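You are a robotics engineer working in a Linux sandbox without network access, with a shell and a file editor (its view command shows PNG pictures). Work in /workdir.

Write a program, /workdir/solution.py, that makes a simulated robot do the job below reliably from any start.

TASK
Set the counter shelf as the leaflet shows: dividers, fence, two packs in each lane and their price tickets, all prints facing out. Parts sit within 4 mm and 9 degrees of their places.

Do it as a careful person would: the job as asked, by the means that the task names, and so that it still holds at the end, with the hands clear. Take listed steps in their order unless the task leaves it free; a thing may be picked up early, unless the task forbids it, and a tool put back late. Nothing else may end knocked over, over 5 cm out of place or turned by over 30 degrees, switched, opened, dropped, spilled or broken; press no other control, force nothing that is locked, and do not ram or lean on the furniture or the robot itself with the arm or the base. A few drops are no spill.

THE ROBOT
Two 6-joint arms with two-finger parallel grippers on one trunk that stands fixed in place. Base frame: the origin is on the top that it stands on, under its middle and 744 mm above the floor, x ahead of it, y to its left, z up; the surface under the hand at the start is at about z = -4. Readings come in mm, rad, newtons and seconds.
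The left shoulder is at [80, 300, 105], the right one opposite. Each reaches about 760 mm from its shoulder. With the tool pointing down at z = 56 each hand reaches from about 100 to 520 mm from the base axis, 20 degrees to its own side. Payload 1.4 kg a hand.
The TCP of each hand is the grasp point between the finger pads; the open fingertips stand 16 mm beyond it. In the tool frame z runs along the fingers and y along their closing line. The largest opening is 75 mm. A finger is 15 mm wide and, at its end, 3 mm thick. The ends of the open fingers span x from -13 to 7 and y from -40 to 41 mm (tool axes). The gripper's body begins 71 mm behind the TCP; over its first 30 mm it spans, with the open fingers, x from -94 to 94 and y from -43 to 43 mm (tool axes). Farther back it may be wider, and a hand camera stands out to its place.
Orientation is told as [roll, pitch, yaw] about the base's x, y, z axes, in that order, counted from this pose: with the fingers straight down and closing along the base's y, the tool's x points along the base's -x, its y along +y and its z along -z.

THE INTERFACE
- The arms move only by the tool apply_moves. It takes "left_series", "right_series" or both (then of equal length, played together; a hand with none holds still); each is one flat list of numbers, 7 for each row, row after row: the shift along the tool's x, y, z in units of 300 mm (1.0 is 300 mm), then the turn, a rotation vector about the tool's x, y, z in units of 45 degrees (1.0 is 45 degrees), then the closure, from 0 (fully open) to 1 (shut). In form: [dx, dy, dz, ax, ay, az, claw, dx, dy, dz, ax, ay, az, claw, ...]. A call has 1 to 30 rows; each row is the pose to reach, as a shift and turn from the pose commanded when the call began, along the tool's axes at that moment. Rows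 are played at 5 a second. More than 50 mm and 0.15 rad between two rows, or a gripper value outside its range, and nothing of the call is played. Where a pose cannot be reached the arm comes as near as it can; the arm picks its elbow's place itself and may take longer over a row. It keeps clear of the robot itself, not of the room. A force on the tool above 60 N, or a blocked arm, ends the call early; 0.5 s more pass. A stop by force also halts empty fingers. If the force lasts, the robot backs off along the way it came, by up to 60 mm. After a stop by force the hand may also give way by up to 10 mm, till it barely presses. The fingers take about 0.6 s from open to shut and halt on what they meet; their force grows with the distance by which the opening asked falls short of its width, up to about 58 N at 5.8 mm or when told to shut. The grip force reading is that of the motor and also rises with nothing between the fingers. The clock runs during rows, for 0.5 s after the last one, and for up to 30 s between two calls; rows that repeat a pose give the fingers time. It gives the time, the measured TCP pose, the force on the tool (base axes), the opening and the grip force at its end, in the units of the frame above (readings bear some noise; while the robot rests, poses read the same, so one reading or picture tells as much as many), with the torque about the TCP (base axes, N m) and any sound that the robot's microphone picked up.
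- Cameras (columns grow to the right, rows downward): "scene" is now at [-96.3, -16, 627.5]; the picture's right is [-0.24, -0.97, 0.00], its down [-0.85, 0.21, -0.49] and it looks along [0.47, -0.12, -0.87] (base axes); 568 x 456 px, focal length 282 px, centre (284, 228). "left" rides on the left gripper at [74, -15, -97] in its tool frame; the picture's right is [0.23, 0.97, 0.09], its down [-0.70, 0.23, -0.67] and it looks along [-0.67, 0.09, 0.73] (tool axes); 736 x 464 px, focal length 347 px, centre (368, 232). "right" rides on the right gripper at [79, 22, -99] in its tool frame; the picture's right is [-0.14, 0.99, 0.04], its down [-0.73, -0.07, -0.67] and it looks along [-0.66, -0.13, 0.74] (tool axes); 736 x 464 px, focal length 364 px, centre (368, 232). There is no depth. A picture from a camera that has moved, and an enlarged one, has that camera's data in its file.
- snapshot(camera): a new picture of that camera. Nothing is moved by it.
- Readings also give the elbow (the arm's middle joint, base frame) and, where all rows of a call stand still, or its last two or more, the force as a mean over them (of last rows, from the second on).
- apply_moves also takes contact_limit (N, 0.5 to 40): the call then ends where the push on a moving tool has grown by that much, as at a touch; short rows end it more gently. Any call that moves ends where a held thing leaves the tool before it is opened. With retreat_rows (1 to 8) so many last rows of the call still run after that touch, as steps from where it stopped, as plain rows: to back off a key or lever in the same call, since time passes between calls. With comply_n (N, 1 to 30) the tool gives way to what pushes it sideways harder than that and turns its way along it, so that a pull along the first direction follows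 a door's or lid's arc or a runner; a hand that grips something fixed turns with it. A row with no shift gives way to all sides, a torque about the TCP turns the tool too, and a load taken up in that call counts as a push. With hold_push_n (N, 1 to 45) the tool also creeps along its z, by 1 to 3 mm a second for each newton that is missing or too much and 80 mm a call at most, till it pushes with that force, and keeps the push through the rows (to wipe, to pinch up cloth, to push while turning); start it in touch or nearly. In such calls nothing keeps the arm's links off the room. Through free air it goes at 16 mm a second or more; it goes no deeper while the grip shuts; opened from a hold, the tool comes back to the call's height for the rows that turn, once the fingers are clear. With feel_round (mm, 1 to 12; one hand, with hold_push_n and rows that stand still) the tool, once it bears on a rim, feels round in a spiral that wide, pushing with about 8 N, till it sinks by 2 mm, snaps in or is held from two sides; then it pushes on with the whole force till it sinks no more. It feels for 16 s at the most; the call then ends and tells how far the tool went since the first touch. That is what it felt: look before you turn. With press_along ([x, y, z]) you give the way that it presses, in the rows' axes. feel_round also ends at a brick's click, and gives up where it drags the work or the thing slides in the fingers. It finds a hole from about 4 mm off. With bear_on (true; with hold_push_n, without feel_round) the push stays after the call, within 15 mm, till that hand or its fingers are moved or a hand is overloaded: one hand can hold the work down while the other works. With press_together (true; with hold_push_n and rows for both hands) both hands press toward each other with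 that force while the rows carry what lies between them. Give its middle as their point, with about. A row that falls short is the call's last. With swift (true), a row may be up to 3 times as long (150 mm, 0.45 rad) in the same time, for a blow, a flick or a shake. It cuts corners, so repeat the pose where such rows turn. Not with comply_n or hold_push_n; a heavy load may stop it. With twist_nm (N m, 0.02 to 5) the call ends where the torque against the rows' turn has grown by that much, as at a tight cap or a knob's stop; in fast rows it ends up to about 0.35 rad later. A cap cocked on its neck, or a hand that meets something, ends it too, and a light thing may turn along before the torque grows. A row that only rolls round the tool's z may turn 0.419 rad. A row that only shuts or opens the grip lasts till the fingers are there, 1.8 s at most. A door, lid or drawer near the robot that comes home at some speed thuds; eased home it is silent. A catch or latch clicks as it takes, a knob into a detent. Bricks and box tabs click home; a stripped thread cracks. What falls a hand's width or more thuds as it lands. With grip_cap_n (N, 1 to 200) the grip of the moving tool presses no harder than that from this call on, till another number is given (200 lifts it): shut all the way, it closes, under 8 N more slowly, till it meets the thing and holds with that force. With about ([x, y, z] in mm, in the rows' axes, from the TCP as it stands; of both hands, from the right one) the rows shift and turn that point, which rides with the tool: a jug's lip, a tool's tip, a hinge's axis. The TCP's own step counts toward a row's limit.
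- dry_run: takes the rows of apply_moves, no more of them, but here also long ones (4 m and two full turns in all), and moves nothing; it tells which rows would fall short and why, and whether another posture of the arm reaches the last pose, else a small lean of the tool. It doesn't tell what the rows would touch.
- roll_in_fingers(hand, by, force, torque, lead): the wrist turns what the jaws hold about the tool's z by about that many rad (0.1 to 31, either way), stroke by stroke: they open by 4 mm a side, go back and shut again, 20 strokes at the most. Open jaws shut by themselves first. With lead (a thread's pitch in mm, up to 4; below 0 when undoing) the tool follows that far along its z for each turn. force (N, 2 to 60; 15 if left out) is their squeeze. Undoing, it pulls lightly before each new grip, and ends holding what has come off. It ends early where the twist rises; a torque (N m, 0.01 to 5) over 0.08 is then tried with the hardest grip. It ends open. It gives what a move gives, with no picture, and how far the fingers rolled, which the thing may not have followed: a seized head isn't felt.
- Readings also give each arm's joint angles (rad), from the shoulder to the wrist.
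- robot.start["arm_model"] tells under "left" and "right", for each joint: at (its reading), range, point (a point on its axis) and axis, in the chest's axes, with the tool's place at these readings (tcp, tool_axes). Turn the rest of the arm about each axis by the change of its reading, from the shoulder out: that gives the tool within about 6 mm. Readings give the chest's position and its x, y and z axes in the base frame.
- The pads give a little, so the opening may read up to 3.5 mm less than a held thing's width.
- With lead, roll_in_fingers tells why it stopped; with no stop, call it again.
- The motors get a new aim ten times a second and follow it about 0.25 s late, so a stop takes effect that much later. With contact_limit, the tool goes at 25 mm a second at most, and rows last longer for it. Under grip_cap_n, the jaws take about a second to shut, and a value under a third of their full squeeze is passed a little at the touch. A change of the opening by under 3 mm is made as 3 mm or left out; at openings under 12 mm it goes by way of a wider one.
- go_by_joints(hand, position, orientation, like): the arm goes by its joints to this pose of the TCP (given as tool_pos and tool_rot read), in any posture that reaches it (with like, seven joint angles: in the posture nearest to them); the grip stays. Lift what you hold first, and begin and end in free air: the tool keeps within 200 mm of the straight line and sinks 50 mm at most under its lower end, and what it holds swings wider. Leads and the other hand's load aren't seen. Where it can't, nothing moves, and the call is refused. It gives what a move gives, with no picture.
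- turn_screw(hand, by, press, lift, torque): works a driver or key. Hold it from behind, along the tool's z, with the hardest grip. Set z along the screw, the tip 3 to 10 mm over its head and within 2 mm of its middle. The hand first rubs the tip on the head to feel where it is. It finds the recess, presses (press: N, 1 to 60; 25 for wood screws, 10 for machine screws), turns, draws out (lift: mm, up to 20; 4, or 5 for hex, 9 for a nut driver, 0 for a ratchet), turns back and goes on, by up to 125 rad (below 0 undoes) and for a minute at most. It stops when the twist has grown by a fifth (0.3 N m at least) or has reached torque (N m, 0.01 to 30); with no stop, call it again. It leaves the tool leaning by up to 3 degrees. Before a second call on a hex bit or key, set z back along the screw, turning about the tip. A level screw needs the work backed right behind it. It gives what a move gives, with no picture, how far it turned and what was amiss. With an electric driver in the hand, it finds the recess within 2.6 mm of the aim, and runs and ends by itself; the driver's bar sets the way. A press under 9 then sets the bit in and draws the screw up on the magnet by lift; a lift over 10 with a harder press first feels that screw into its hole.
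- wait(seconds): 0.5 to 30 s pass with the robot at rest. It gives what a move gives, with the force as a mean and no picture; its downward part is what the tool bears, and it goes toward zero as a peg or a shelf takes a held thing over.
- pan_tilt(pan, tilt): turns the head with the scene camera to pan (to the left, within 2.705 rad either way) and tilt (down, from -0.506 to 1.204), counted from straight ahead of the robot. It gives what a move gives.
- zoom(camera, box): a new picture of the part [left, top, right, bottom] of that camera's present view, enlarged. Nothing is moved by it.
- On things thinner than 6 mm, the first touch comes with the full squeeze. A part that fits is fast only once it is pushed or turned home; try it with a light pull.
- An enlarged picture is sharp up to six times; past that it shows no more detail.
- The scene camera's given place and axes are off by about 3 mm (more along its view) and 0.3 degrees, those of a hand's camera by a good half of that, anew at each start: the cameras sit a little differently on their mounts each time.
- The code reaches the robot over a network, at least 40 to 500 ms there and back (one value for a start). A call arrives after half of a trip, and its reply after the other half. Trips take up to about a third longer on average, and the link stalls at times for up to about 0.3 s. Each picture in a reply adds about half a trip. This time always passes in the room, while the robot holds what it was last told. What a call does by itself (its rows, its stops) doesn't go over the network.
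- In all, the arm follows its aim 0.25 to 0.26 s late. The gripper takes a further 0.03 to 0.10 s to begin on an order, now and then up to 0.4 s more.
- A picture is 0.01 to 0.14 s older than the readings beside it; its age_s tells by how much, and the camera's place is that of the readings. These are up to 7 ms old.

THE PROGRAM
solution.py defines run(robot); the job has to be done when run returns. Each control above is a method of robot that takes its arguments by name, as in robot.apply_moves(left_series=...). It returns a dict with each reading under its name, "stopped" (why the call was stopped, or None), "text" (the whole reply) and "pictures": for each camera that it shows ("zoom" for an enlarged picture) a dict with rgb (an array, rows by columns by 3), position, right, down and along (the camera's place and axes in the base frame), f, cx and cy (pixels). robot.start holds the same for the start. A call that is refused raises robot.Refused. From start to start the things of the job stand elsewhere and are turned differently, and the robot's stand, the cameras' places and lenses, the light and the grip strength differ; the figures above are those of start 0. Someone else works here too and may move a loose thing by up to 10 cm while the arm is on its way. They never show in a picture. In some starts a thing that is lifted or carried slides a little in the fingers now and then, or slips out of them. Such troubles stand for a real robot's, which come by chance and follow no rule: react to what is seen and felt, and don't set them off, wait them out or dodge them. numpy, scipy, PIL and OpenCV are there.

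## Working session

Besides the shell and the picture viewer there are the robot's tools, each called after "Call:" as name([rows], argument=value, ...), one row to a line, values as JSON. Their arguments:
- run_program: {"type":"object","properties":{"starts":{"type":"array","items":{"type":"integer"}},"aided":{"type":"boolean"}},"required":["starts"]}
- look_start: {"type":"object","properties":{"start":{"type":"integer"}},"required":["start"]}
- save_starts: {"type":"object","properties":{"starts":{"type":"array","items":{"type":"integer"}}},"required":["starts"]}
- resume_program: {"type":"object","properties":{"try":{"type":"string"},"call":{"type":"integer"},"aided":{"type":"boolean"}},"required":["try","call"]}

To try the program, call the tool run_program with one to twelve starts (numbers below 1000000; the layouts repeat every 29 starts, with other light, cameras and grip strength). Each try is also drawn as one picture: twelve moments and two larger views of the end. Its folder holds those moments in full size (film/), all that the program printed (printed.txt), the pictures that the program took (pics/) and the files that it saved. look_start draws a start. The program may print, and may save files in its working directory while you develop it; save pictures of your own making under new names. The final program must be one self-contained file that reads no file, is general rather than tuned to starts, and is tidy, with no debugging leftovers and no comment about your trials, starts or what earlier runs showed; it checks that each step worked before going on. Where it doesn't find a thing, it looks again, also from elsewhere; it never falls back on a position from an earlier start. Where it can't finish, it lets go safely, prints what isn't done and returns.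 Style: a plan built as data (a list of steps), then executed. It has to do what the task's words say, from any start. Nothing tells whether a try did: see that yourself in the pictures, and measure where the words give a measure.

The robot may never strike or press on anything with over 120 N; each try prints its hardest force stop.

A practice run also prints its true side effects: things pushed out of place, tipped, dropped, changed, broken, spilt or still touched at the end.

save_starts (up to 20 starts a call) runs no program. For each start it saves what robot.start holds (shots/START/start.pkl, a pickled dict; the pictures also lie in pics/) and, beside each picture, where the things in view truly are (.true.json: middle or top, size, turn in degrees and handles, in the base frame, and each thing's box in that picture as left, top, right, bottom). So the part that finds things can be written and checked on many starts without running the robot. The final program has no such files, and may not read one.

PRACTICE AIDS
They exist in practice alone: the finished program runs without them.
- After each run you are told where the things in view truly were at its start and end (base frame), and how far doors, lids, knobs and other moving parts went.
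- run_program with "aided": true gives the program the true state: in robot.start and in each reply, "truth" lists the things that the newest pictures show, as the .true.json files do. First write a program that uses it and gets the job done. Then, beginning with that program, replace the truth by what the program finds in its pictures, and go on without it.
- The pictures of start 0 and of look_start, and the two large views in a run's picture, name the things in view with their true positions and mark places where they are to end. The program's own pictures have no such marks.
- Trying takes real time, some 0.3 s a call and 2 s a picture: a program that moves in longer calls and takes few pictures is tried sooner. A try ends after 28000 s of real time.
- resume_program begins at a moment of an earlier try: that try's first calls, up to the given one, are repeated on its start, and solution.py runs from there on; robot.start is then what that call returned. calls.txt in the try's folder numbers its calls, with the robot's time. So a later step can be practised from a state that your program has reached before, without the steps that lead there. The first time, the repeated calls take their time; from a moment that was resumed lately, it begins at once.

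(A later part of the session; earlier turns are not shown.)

```bash
cd /workdir && wc -l src/*.py && ls runs | tail -20 && for s in 1 15 20; do echo "== $s"; grep -E "MOVE|HUNT|anyhow|PRINT|DROP|STEP|STOP" runs/036_start$s/log.txt | cut -c1-200 | head -50; done
```

```text
    12 src/00_head.py
   149 src/10_kin.py
   117 src/20_shapes.py
   132 src/22_things.py
    58 src/24_body.py
   263 src/30_vision.py
   212 src/40_survey.py
   121 src/42_fallen.py
   186 src/45_world.py
   140 src/50_arm.py
   311 src/60_plan.py
   161 src/70_rig.py
   272 src/74_scout.py
   224 src/75_work.py
   135 src/80_job.py
  2493 total
033_start8
033_start9
034_start1
034_start10
034_start12
034_start15
034_start16
034_start3
034_start6
034_start8
035_start1
035_start6
036_start1
036_start10
036_start12
036_start15
036_start16
036_start20
036_start3
036_start6
== 1
    70 c48 MOVE red pack ('right', 'shelf', 1.6, [350.0, -393.0], [382.0, -174.0], 'z', [0.0, 0.0, -1.0], 'y', [1.0, 0.0, 0.0])
    96 c62 DROP red pack [ 416.8 -280.4  198.4]
   100 c65 PRINT Setback: dropped on purpose.
   100 c65 PRINT The red pack has slipped out of the fingers.
   111 c72   anyhow red pack 2 0.64 [ 491. -340.   23.] ERR [ 0.3 -0.1 -0.3] t90
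   122 c75   anyhow red pack 3 0.88 [ 490. -340.   23.] ERR [0.8 0.3 0.4] t90
   122 c75 HUNT red pack (array([ 490., -340.,   23.]), [-1.0, -0.0, 0.0]) top 0.0 front 0.0 ERR [ 0.5  0.2 -0.4] t90
   135 c117 MOVE red pack ('right', 'roll', 9.0, [491.0, -340.0], [112.0, 0.0], 'z', [-0.98, 0.0, 0.17], 'y', [0.0, -1.0, 0.0])
   190 c569 MOVE red pack ('right', 'roll', 9.1, [113.0, -1.0], [128.0, -128.0], 'z', [-0.98, 0.0, -0.17], 'y', [0.0, -1.0, 0.0])
   260 c641 MOVE red pack ('left', 'relay', 9.8, [129.0, -128.0], [240.0, 96.0], 'z', [-0.62, 0.0, -0.79], 'y', [0.0, 1.0, 0.0])
== 15
   127 c266 MOVE red pack ('right', 'shelf', 2.4, [128.0, -78.0], [448.0, 73.0], 'z', [0.0, 0.57, -0.82], 'y', [-1.0, 0.0, 0.0])
   171 c280 DROP red pack [199.7 -60.  186.5]
   175 c283 PRINT Setback: dropped on purpose.
   175 c283 PRINT The red pack has slipped out of the fingers.
   187 c290   anyhow red pack 2 0.91 [ 168. -107.   15.] ERR [ 0.7 -0.  -0.8] t90
   202 c293   anyhow red pack 3 0.9 [ 168. -107.   15.] ERR [ 0.7  0.1 -1. ] t90
   202 c293 HUNT red pack (array([ 168., -107.,   15.]), [0.0, 1.0, -0.0]) top 3.3 front 4.6 ERR [ 0.6  0.  -1.1] t90
   202 c417 MOVE red pack ('left', 'relay', 5.3, [168.0, -107.0], [208.0, 560.0], 'z', [0.0, -0.75, -0.66], 'y', [-1.0, 0.0, 0.0])
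   295 c451 MOVE red pack ('left', 'relay', 5.3, [207.0, 560.0], [208.0, 560.0], 'z', [0.0, 0.0, -1.0], 'y', [0.0, 1.0, 0.0])
   351 c483 MOVE red pack ('left', 'shelf', 2.7, [208.0, 560.0], [448.0, 73.0], 'z', [0.0, 0.47, -0.88], 'y', [-1.0, 0.0, 0.0])
   412 c517 STEP pack red True
   445 c690 MOVE blue pack ('left', 'relay', 4.8, [509.0, 284.0], [144.0, 96.0], 'z', [0.0, 0.0, -1.0], 'y', [0.0, 1.0, 0.0])
   494 c705 DROP blue pack [475.3 192.6 156. ]
   498 c708 PRINT Setback: dropped on purpose.
   498 c708 PRINT The blue pack has slipped out of the fingers.
   510 c715   anyhow blue pack 2 0.36 [664.  46.  25.] ERR [ 118.1  196.7 -110.1] t0
   517 c717   anyhow blue pack 3 0.49 [609.  24.  41.] ERR [147.  145.6 -94.1] t0
   525 c719   anyhow blue pack 4 0.5 [602.  -1.  37.] ERR [172.5 141.7 -97.8] t0
   543 c722   anyhow blue pack 5 0.5 [602.  -1.  37.] ERR [172.  141.6 -97.7] t0
   543 c722 HUNT blue pack (array([602.,  -1.,  37.]), [-0.0, -0.0, 1.0]) top 0.0 front 0.0 ERR [172.  141.6 -97.7] t0
== 20
    67 c48 MOVE red pack ('right', 'shelf', 2.1, [84.0, 131.0], [354.0, 113.0], 'z', [0.0, 0.47, -0.88], 'y', [-1.0, 0.0, 0.0])
    91 c62 DROP red pack [308.9  92.1 211. ]
    95 c65 PRINT Setback: dropped on purpose.
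    95 c65 PRINT The red pack has slipped out of the fingers.
   133 c87   anyhow red pack 2 0.84 [339. 111.  55.] ERR [-0.1 -0.9  0.6] t30
   140 c89   anyhow red pack 3 0.82 [339. 111.  54.] ERR [-0.2 -0.5 -0.4] t30
   140 c89 HUNT red pack (array([339., 111.,  54.]), [0.0, -0.48, 0.88]) top 2.1 front 2.6 ERR [-0.2 -0.5 -0.4] t30
   140 c89 MOVE red pack None
   140 c89 MOVE red pack None
   140 c89 PRINT Setback: no way is found to bring the red pack to its place.
   140 c91 MOVE red pack None
   140 c91 MOVE red pack None
   140 c91 PRINT Setback: no way is found to bring the red pack to its place.
   140 c93 MOVE red pack None
   140 c93 MOVE red pack None
   140 c93 PRINT Setback: no way is found to bring the red pack to its place.
   140 c95 MOVE red pack None
   140 c95 MOVE red pack None
   140 c95 PRINT Setback: no way is found to bring the red pack to its place.
   140 c95 STEP pack red False
   210 c252 MOVE blue pack ('right', 'shelf', 0.9, [140.0, -17.0], [397.0, -14.0], 'z', [0.0, 0.47, -0.88], 'y', [-1.0, 0.0, 0.0])
   248 c266 DROP blue pack [220.9  -2.8 109. ]
   253 c269 PRINT Setback: dropped on purpose.
   253 c269 PRINT The blue pack has slipped out of the fingers.
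   266 c276   anyhow blue pack 2 0.79 [129. -12.  22.] ERR [ 1.5 -1.5  0.1] t90
   281 c279   anyhow blue pack 3 0.85 [130. -12.  22.] ERR [ 1.7 -1.3  0.3] t90
   281 c279 HUNT blue pack (array([130., -12.,  22.]), [1.0, 0.0, 0.0]) top 0.9 front 1.0 ERR [ 1.8 -1.2  0.2] t90
   281 c472 MOVE blue pack ('right', 'roll', 6.6, [130.0, -12.0], [352.0, -192.0], 'z', [-0.98, 0.0, 0.17], 'y', [0.0, 1.0, 0.0])
   337 c487 STOPPED stopped in row 4 (right hand): the held thing left the tool; the commanded pose is now the measured one
   339 c487 PRINT Setback: the right arm: stopped in row 4 (right hand): the held thing left the tool; the commanded pose is now the measured one.
   339 c487 PRINT The blue pack has slipped out of the fingers.
   355 c496   anyhow blue pack 2 0.87 [141. -11.  21.] ERR [ 1.9 -1.1 -0.3] t90
   370 c499   anyhow blue pack 3 0.87 [140. -11.  21.] ERR [ 1.6 -1.5 -0.6] t90
   370 c499 HUNT blue pack (array([140., -11.,  21.]), [-1.0, -0.0, -0.0]) top 0.2 front 0.9 ERR [ 1.5 -1.4 -0.6] t90
   397 c653 MOVE blue pack ('left', 'roll', 6.6, [140.0, -10.0], [160.0, 80.0], 'z', [-0.98, 0.0, 0.17], 'y', [0.0, -1.0, 0.0])
   421 c659 PRINT Setback: the blue pack is not where it was.
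   436 c667   anyhow blue pack 2 0.84 [105. -93.  22.] ERR [ 2.4 -0.8  0.3] t90
   450 c670   anyhow blue pack 3 0.82 [105. -93.  22.] ERR [ 2.2 -1.   0.1] t90
   450 c670 HUNT blue pack (array([105., -93.,  22.]), [1.0, 0.0, 0.0]) top 1.3 front 1.3 ERR [ 2.2 -1.   0.1] t90
```

```bash
cd /workdir && cat src/60_plan.py src/80_job.py
```

```text
# ---------------------------------------------------------------------------
# Choosing grips and routes
# ---------------------------------------------------------------------------

PARKED = np.array([0, -0.6, 1.5, -0.2, 0, 0])
STRETCHED = np.array([0, 0.2, 0.8, -0.2, 0, 0])
READY = np.array([0, -0.45, 1.5, 1.2, 0, 0])
CARRYING = np.array([0, -0.12, 1.35, 1.45, 0, 0])
FINGERTIP = np.array([0.0, 0.0, 15.0])
# How deep the fingertips go down a part's faces, and how far off its middle.
GRIP_DEPTHS = {"pack": (22, 16), "divider": (20, 15), "fence": (16,), "ticket": (15, 12)}
GRIP_OFFSETS = {"pack": (0, 9, 22), "divider": (0, 14, 28), "fence": (15, 34), "ticket": (0, 10)}
GRIP_TILTS = np.radians((0, 10, 20, 28, 35, 41, 46, 52))
# How much wider than the part the open fingers stand, at the least and at the most.
LEAST_PLAY, MOST_PLAY = 7.0, 18.0
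# How high over its seat a part is clear of what guides it there.
ENTRY_HEIGHT = {"pack": 53.0, "divider": 35.0, "fence": 21.0, "ticket": 16.0}
# With the hand this clear of the robot's own body, there is no need to ask the robot.
SURELY_ALLOWED = 26.0


@dataclass(eq=False)
class Grip:
    tool: np.ndarray  # the tool's pose in the part's frame
    width: float
    cost: float

    def strain(self, part, rest):
        """How awkward the grip is when the part rests so on the table; infinite if the hand comes too low."""
        height = np.abs(rest[2]) @ part.half
        tool = pose(UP * height, rest) @ self.tool
        if (tool[2, 2] > -0.55 or apply(tool, FINGERTIP)[2] < 2 * height - 34
                or gripper_body(self.width).placed(tool).corners()[..., 2].min() < 3):
            return math.inf
        return 6 * (1 + tool[2, 2]) ** 2


def grips_on(part, rest):
    """The grips from above on a part that rests so."""
    half, out = np.abs(rest) @ part.half, []
    for closing, flip, tilt, offset, depth in itertools.product(
            np.flatnonzero(half[:2] < (32 if part.kind == "pack" else 3)), (-1, 1), {*GRIP_TILTS, *-GRIP_TILTS},
            {side * offset for offset in GRIP_OFFSETS[part.kind] for side in (-1, 1)}, GRIP_DEPTHS[part.kind]):
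        y, along = flip * np.eye(3)[closing], np.eye(3)[1 - closing]
        z = along * math.sin(tilt) - UP * math.cos(tilt)
        tip = along * (offset + 7 * math.sin(tilt)) + UP * (half[2] - depth)
        tool = pose(rotation=rest.T) @ pose(tip - FINGERTIP[2] * z, np.column_stack([np.cross(y, z), y, z]))
        cost = 1.5 * tilt ** 2 + abs(offset) / 30 + (GRIP_DEPTHS[part.kind][0] - depth) / 8
        cost += sum(gap(tool, failed.tool)[1] < 0.3 for failed in part.failed_grips)
        if abs(offset) < half[1 - closing] - 8 and part.body(inverse(tool)).clearance(PALM, 4)[0] > 3:
            out.append(Grip(tool, 2 * half[closing], cost))
    return out


class Site:
    """A pose in which a part rests, with the shifts to its entry and to where it hovers clear of its neighbours."""

    def __init__(self, world, part, at, slant=0.0):
        self.at, self.seat = at, world.seat_of(at)
        self.slant = pose(rotation=rot_x(slant))  # how the hand leans across the part as it takes it
        self.slotted = self.seat is not None and part.kind != "pack"
        self.upper = at[:3, :3] @ rest_of(at)[2]  # the way that its uppermost face looks
        self.level = max(part.body(at).corners()[0] @ self.upper)
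        self.foot = np.array([*at[:2, 3], part.body(at).corners()[..., 2].min()])
        self.entry = UP * (17.0 if self.seat is None else ENTRY_HEIGHT[part.kind]) * part.scale
        ways = np.array([(aside * math.cos(turn), aside * math.sin(turn), up) for up in (8, 22, 40)
                         for aside in (0, 12, 24) for turn in np.arange(8) * math.pi / 4 + yaw_of(at)])
        others = bodies(world.known, [part]) + world.clutter + POLE.grown(8) + joined(map(stand_body, HANDS))
        start, half, end = (part.body([shifted(at, self.entry + share * way) for way in ways]).clearance(others, 18)
                            for share in (0, 0.5, 1))
        merit = end + 3 * np.minimum(half - start, 0) - 0.12 * ways[:, 2] - 0.25 * np.hypot(*ways[:, :2].T)
        self.hover = self.entry + ways[merit.argmax()]

    def way_out(self, grip, beyond=20.0):
        """The shift that takes the fingertips so far beyond the part."""
        return self.upper * (self.level + beyond - apply(self.at @ grip.tool, FINGERTIP) @ self.upper)

    def postures(self, arm, grip, margin=0.05, lean=0.0):
        """The postures at rest, with the fingers clear of the part, at the entry and hovering; or None."""
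        tool, out = self.at @ grip.tool @ self.slant, []
        for shift, pivot in ((0 * UP, self.foot), (self.way_out(grip), apply(tool, FINGERTIP)),
                             (self.entry, self.foot), (self.hover, self.foot)):
            out.append(arm.reach_leaning(shifted(tool, shift), pivot + shift, lean + shift[2] / 260, margin))
            if out[-1] is None:
                return None
        return np.array(out)


class Room:
    """The room that one arm has among the things, the walls and the rest of the robot."""

    def __init__(self, world, arm, but=()):
        self.arm, other = arm, HANDS[arm.hand == "left"]
        self.things = bodies(world.known, but)
        self.fixed = self.things + world.clutter + world.walls + boxes([(-150, 1000), (-1500, 1500), (-60, TABLE)])
        self.pillars = (POLE + joined(map(pillar_body, HANDS))).placed(pose(arm.errors[8:11]))
        self.robot = POLE.grown(13) + stand_body(other) + arm_body(other, PARKED)

    def gaps(self, postures, opening, load=Boxes()):
        """For each posture, by how much the load, the fingers, the hand, the links and the robot itself are clear."""
        arm, count = self.arm, len(postures)
        gripper, fingers = gripper_body(opening, arm.mount[:3, 3]), 2 * len(FINGER)
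        near = (gripper + load).placed([arm.tool(q) for q in postures])
        near = near.clearance(self.fixed + self.pillars, 60).reshape(count, -1)
        links = arm_body(arm.hand, [q + arm.bend(q, arm.errors) for q in postures]).placed(pose(arm.errors[8:11]))
        links = links.clearance(self.fixed + self.robot, 70).reshape(count, -1)
        own = []
        for q, row in zip(postures, near):
            joints, _, tool = chain(arm.hand, q)
            rest = stand_body(arm.hand) + arm_body(arm.hand, q)[:4] + self.robot
            spaces = (gripper + load).placed(tool).clearance(rest, 40)
            body, camera, held = np.split(spaces, [len(gripper) - 2, len(gripper)])
            row[len(gripper):] = np.minimum(row[len(gripper):], held + 5)
            own.append(min(body.min() + 6, camera.min() + 16, (joints[4] - arm.base) @ rot_z(q[0])[:, 0] - 30))
        return np.column_stack([near[:, len(gripper):].min(axis=1, initial=60), near[:, :fingers].min(axis=1),
                                near[:, fingers:len(gripper)].min(axis=1) - 3, links[:, 2:].min(axis=1) - 15, own])

    def site_cost(self, part, grip, site):
        """How awkward it is to have the part at this site in this grip; infinite if it can't be done."""
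        postures = site.postures(self.arm, grip)
        if postures is None:
            return math.inf
        gaps = self.gaps(postures, grip.width + LEAST_PLAY, part.body(inverse(grip.tool)))
        gaps[:3, 0] = 60
        least = gaps.min(axis=0)
        if least.min() < 0 or not all(self.arm.is_allowed(self.arm, q) for q in postures[gaps[:, 4] < SURELY_ALLOWED]):
            return math.inf
        outline, eye = part.shape.rows[::12, :3] * part.scale, (grip.tool @ self.arm.mount)[:3, 3]
        hidden = np.mean([self.things.hide(apply(site.at, eye) + shift, apply(site.at, outline) + shift).any(axis=1)
                          for shift in (0 * UP, site.entry)])
        to_limits = np.minimum(postures[0] - Q_LOW, Q_HIGH - postures[0])
        tight = np.concatenate([1 - least / (10, 5, 14, 40, 42), 1 - to_limits / 0.25]).clip(0)
        stretch = np.linalg.norm(site.at[:2, 3] - self.arm.base[:2]) - 330
        return float(2 * tight @ tight + 3 * hidden ** 2 + (stretch / 250) ** 2)

    def exits(self, q):
        """The posture itself, and postures in which the tool has risen from there."""
        tool = self.arm.tool(q)
        shifts = [tool[:3, :3] @ aside * (1, 1, 0) + UP * up for up in (45, 110)
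                  for aside in ((0, 0, 0), (40, 0, 0), (-40, 0, 0), (0, 40, 0), (0, -40, 0))]
        risen = [self.arm.reach_leaning(shifted(tool, shift), tool[:3, 3] + shift, 0.6) for shift in shifts]
        swung = [q - by * np.array(joints) for by in (0.25, 0.5) for joints in ((0, 1, 0, 0, 0, 0), (0, 0, 1.4, 0, 0, 0))]
        return [q, *(each for each in risen + swung if each is not None and np.all(each > Q_LOW + 0.05))]

    def route(self, start, goal, opening, load=Boxes(), margin=24.0):
        """Postures that lead from start to goal clear of everything, or None. Near its ends the way may be narrow."""
        margins = (margin,) * 4 + (SURELY_ALLOWED + 6,)
        ends = self.gaps([start, goal], opening, load)

        @cache
        def clear(a, b, share):
            path = np.linspace(a, b, 2 + int(way_length([a, b]) / 25))
            for some in (path[first::4] for first in (2, 0, 1, 3) if first < len(path)):
                wanted = np.minimum(*(gaps + 0.06 * (np.abs(some - end) @ LEVERS)[:, None]
                                      for gaps, end in zip(ends, (start, goal)))).clip(max=margins)
                if np.any(self.gaps(some, opening, load) < wanted - (1 - share) * np.maximum(wanted, 6)):
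                    return False
            return True

        ways = []
        for a, b in itertools.product(self.exits(start), self.exits(goal)):
            ways += [[start, a, *(np.r_[end[0], via[1:5], end[5]] for via in vias for end in (a, b)), b, goal]
                     for vias in ((), (CARRYING,), (READY,), (PARKED,))]
        for share, way in itertools.product((0.85, 0.45), sorted(ways, key=way_length)):
            legs = [(tuple(a), tuple(b)) for a, b in zip(way, way[1:])]
            if all(clear(*leg, share) for leg in (legs[0], legs[-1], *legs[1:-1])):
                return way
        return None


@dataclass(eq=False)
class Move:
    """A part to be taken in a grip at one site and left at another. A part that is held has no source."""
    arm: Arm
    part: Thing
    grip: Grip
    source: Site
    target: Site
    cost: float

    def present_hold(self, world):
        return [(0.0, Room(world, self.arm), Grip(inverse(self.arm.held()), self.grip.width, 0.0), None)]

    def has_routes(self, world):
        arm, grip = self.arm, self.grip
        take, put = (site.postures(arm, grip) if site else [arm.q] * 4 for site in (self.source, self.target))
        return (Room(world, arm, [self.part]).route(take[3], put[3], grip.width, self.part.body(inverse(grip.tool)))
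                and Room(world, arm).route(arm.q, take[1], grip.width + LEAST_PLAY))


def best_of_each_sort(options, part, rest):
    """Of (cost, room, grip, site), the best for each arm, site and rough turn of the tool, if the part is to rest so."""
    sorts = {}
    weighed = [(option[0] + option[2].strain(part, rest), option) for option in options if option[0] < math.inf]
    for weight, option in sorted(weighed, key=lambda each: each[0]):
        _, room, grip, site = option
        if weight < math.inf:
            sorts.setdefault((room, site, *np.sign(grip.tool[:3, 1:3].round(2)).ravel()), option)
    return list(sorts.values())


def relay_moves(world, part, takes, puts, rest=UPRIGHT, shunned=Boxes()):
    """Moves to a free spot of the table, where the part rests so that it can be taken in a grip of `puts`."""
    takes, puts, guesses = best_of_each_sort(takes, part, rest), best_of_each_sort(puts, part, rest), []

    def rough(option, at):
        cost, room, grip, _ = option
        q = room.arm.reach(at @ grip.tool, 0.2)
        stretch = np.linalg.norm(at[:2, 3] - room.arm.base[:2]) - 330
        return math.inf if q is None else cost + grip.cost + (stretch / 250) ** 2 + 0.1 * q[5] ** 2

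    for at, space in world.free_poses(part, rest, shunned) if takes and puts else ():
        pair = [min(((rough(option, at), option) for option in options), key=lambda each: each[0])
                for options in (takes, puts)]
        guesses.append((pair[0][0] + pair[1][0] + 12 / space, at, pair[0][1], pair[1][1]))
    moves = []
    for guess, at, take, put in sorted(guesses, key=lambda each: each[0])[:60]:
        if guess < math.inf and len(moves) < 8:
            site = Site(world, part, at)
            cost = guess + sum(room.site_cost(part, grip, site) for _, room, grip, _ in (take, put))
            if cost < math.inf:
                moves.append(Move(take[1].arm, part, take[2], take[3], site, cost + (1.5 if part.kind == "pack" else 5)))
    return moves


def first_of(moves):
    return next(filter(None, moves), None)


def best_move(world, moves):
    moves = sorted(moves, key=lambda each: each.cost)[:6]
    return first_of(move for move in moves if move.cost < math.inf and move.has_routes(world))


def ways_to_hold(world, arms, part, site):
    """Each grip of each arm on the part at this site, as (cost, room, grip, site)."""
    return [(room.site_cost(part, grip, site), room, grip, site)
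            for room in [Room(world, arm, [part]) for arm in arms] for grip in grips_on(part, rest_of(site.at))]


def ways_to_take(world, arms, part):
    """The ways to hold a part where it is. If all are cramped, the hand may also slant a little."""
    ways = ways_to_hold(world, arms, part, Site(world, part, part.at))
    for slant in (-0.06, 0.06) if min(way[0] for way in ways) > 2.5 else ():
        ways += [(cost + 0.3, *rest) for cost, *rest in ways_to_hold(world, arms, part, Site(world, part, part.at, slant))]
    return ways


def choose_move(world, arms, parts, seat, begun=None):
    """The best move that brings one of these parts to its seat in the shelf, or to a spot on the way there.

    With a move that is begun, the part stays in its grip.
    """
    moves, options = [], []
    for part in parts:
        targets = [Site(world, part, world.shelf.at @ seat @ turn) for turn in part.likenesses]
        takes = begun.present_hold(world) if begun else ways_to_take(world, arms, part)
        moves += [Move(room.arm, part, grip, source, target, cost + grip.cost + room.site_cost(part, grip, target))
                  for cost, room, grip, source in takes if cost < math.inf for target in targets]
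        options.append((part, takes, targets))
    direct = best_move(world, moves)
    if direct and (begun or direct.cost < 3.5):
        return direct
    relay = best_move(world, [move for part, takes, targets in options for move in relay_moves(
        world, part, takes, [put for target in targets for put in ways_to_hold(world, arms, part, target)])])
    return min(filter(None, (direct, relay)), key=lambda each: each.cost, default=None)


def choose_rolling_move(world, arms, part):
    """A move that stands a fallen part up, or else leaves it where it can be given a quarter turn; or None."""
    if rest_of(part.at) is UPRIGHT:
        return None
    takes, rooms = ways_to_take(world, arms, part), [Room(world, arm, [part]) for arm in arms]

    def moves(rest, onward):
        puts = [(grip.cost + grip.strain(part, onward), room, grip, None) for grip in grips_on(part, rest) for room in rooms]
        return relay_moves(world, part, takes, puts, rest)

    return first_of(best_move(world, [move for rest in rests for move in moves(rest, onward)])
                    for rests, onward in (([UPRIGHT], UPRIGHT), (LYING, UPRIGHT), ([UPSIDE_DOWN], LYING[0])))


def choose_clearing_move(world, arms, part):
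    """A move that takes a pack away from beside the part, or None."""
    packs = [each for each in world.loose if each.kind == "pack" and each is not part and gap(each.at, part.at)[0] < 150]
    for pack in sorted(packs, key=lambda each: gap(each.at, part.at)[0]):
        takes = ways_to_take(world, arms, pack)
        move = best_move(world, relay_moves(world, pack, takes, takes, shunned=boxes([(-130, 130)] * 3).placed(part.at)))
        if move:
            return move
    return None


def choose_way_aside(world, part, takes):
    """The best move that leaves a part on the table, upright if it can be."""
    return first_of(best_move(world, relay_moves(world, part, takes, takes, rest)) for rest in RESTS)


def choose_next_move(world, arms, parts, seat):
    """A move toward having one of these parts at the seat. Whatever is amiss there is dealt with first."""
    place = parts[0].body(world.shelf.at @ seat)
    for other in world.parts:
        if other.seat is not None and other.body().clearance(place, 1)[0] < -3:
            if other not in parts:
                return choose_way_aside(world, other, ways_to_take(world, arms, other))
            parts = [other]
    groups = [group for group in ([part for part in parts if part.seat is not None], parts) if group]
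    return (first_of(choose_move(world, arms, group, seat) for group in groups)
            or first_of(choose(world, arms, part) for choose in (choose_rolling_move, choose_clearing_move) for part in parts))


# ---------------------------------------------------------------------------
# The plan
# ---------------------------------------------------------------------------

# How far off its place a part may seem: distance and angle, with room for the cameras' errors.
TOLERANCE = (3.0, math.radians(6))


@dataclass(eq=False)
class Step:
    """One part to be put at (x, y) of the shelf, turned by yaw."""
    stage: str
    kind: str
    colour: str
    x: float
    y: float
    yaw: float = 0.0

    def __str__(self):
        return f"{self.colour or ''} {self.kind}".strip()

    def seat(self, part):
        """The part's pose in the shelf's frame."""
        return pose(np.array([self.x, self.y, SEAT_LEVEL]) * part.scale + UP * part.half[2], rot_z(self.yaw))

    def met_by(self, part):
        return str(part) == str(self) and part.seat is not None and any(
            np.all(np.less(gap(part.seat @ turn, self.seat(part)), TOLERANCE)) for turn in part.likenesses)

    def is_done(self, world):
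        return any(map(self.met_by, world.parts))


def build_plan(lanes):
    """The leaflet's steps. In each row the low packs go first, so that the fingers find room beside the others."""
    lane_x = {colour: (lane - 1.5) * LANE_PITCH for lane, colour in enumerate(lanes)}
    plan = [Step("dividers", "divider", None, x, DIVIDER_Y, math.pi / 2) for x in (-LANE_PITCH, 0, LANE_PITCH)]
    plan += [Step("fence", "fence", None, 0, FENCE_Y)]
    for stage, y in (("back row", BACK_ROW_Y), ("front row", FRONT_ROW_Y)):
        plan += [Step(stage, "pack", colour, lane_x[colour], y) for colour in sorted(lanes, key=PACK_HEIGHT.get)]
    return plan + [Step("tickets", "ticket", colour, lane_x[colour], TICKET_Y) for colour in lanes]


def advance(worker, step, plan):
    """Make one move toward the step's end."""
    world, arms = worker.world, worker.rig.arms
    worker.watch_shelf()
    if worker.is_holding:
        move = choose_move(world, arms, [worker.move.part], step.seat(worker.move.part), worker.move)
        if move is None:
            raise Setback(f"no way is found to set the {step} down")
        return worker.leave(move)
    worker.watch_loose_parts()
    for part in world.missing:
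        if part.last is not None:
            worker.hunt(part)
    parts = [part for part in world.parts if str(part) == str(step) and not any(each.met_by(part) for each in plan)]
    if all(part.at is None for part in parts) or world.missing != worker.given_up:
        worker.survey()
    parts = [part for part in parts if part.at is not None]
    if not parts:
        raise Setback(f"no {step} is to be seen")
    for part in parts:
        worker.check_facing(part)
    move = choose_next_move(world, arms, parts, step.seat(parts[0]))
    if move is None:
        raise Setback(f"no way is found to bring the {step} to its place")
    if move.arm.sightings < ENOUGH_SIGHTINGS:
        return worker.calibrate(move.arm)
    worker.take(move)
    worker.watch_shelf()
    return worker.leave(move)


def put_aside(worker):
    """Stand the held part on a free spot of the table."""
    move = choose_way_aside(worker.world, worker.move.part, worker.move.present_hold(worker.world))
    if move is None:
        raise Setback(f"no spot is found for the {worker.move.part}")
    worker.leave(move)


def persist(worker, is_done, action, *arguments):
    """Repeat an action till its end is reached, or it has met too many setbacks."""
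    setbacks = 0
    for _ in range(12):
        if is_done() or setbacks >= 5:
            break
        try:
            action(*arguments)
        except Setback as setback:
            print(f"Setback: {setback}.")
            setbacks += 1
            worker.back_off()
    return is_done()


def work_at(worker, step, plan):
    """Returns whether the hands are free afterwards."""
    persist(worker, lambda: step.is_done(worker.world), advance, worker, step, plan)
    return any(persist(worker, lambda: not worker.is_holding, action, worker) for action in (put_aside, Worker.lay_down))


def carry_out(worker, stage, plan):
    """Do a stage's steps and check them; what is amiss gets another turn. Returns whether the hands are free."""
    for _ in range(3):
        if all(step.is_done(worker.world) for step in stage):
            break
        if not all(work_at(worker, step, plan) for step in stage):
            return False
        with suppress(Setback):
            worker.review()
    return True


def run(robot):
    worker = Worker(robot)
    world = worker.world
    for arm in worker.rig.arms:
        with suppress(Setback):
            worker.rig.wake(arm)
    if not persist(worker, lambda: world.lanes, worker.survey):
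        print("Not done: the shelf and its leaflet were not found, so nothing was moved.")
        return
    plan = build_plan(world.lanes)
    stages = [list(stage) for _, stage in itertools.groupby(plan, key=lambda step: step.stage)]
    for stage in 2 * stages:  # the second round mends what a later step has disturbed
        if not carry_out(worker, stage, plan):
            break
    with suppress(Setback):
        worker.park()
    undone = [f"{step} ({step.stage})" for step in plan if not step.is_done(world)]
    print(f"Not done: {', '.join(undone)}." if undone else "The shelf is set as the leaflet shows.")
```

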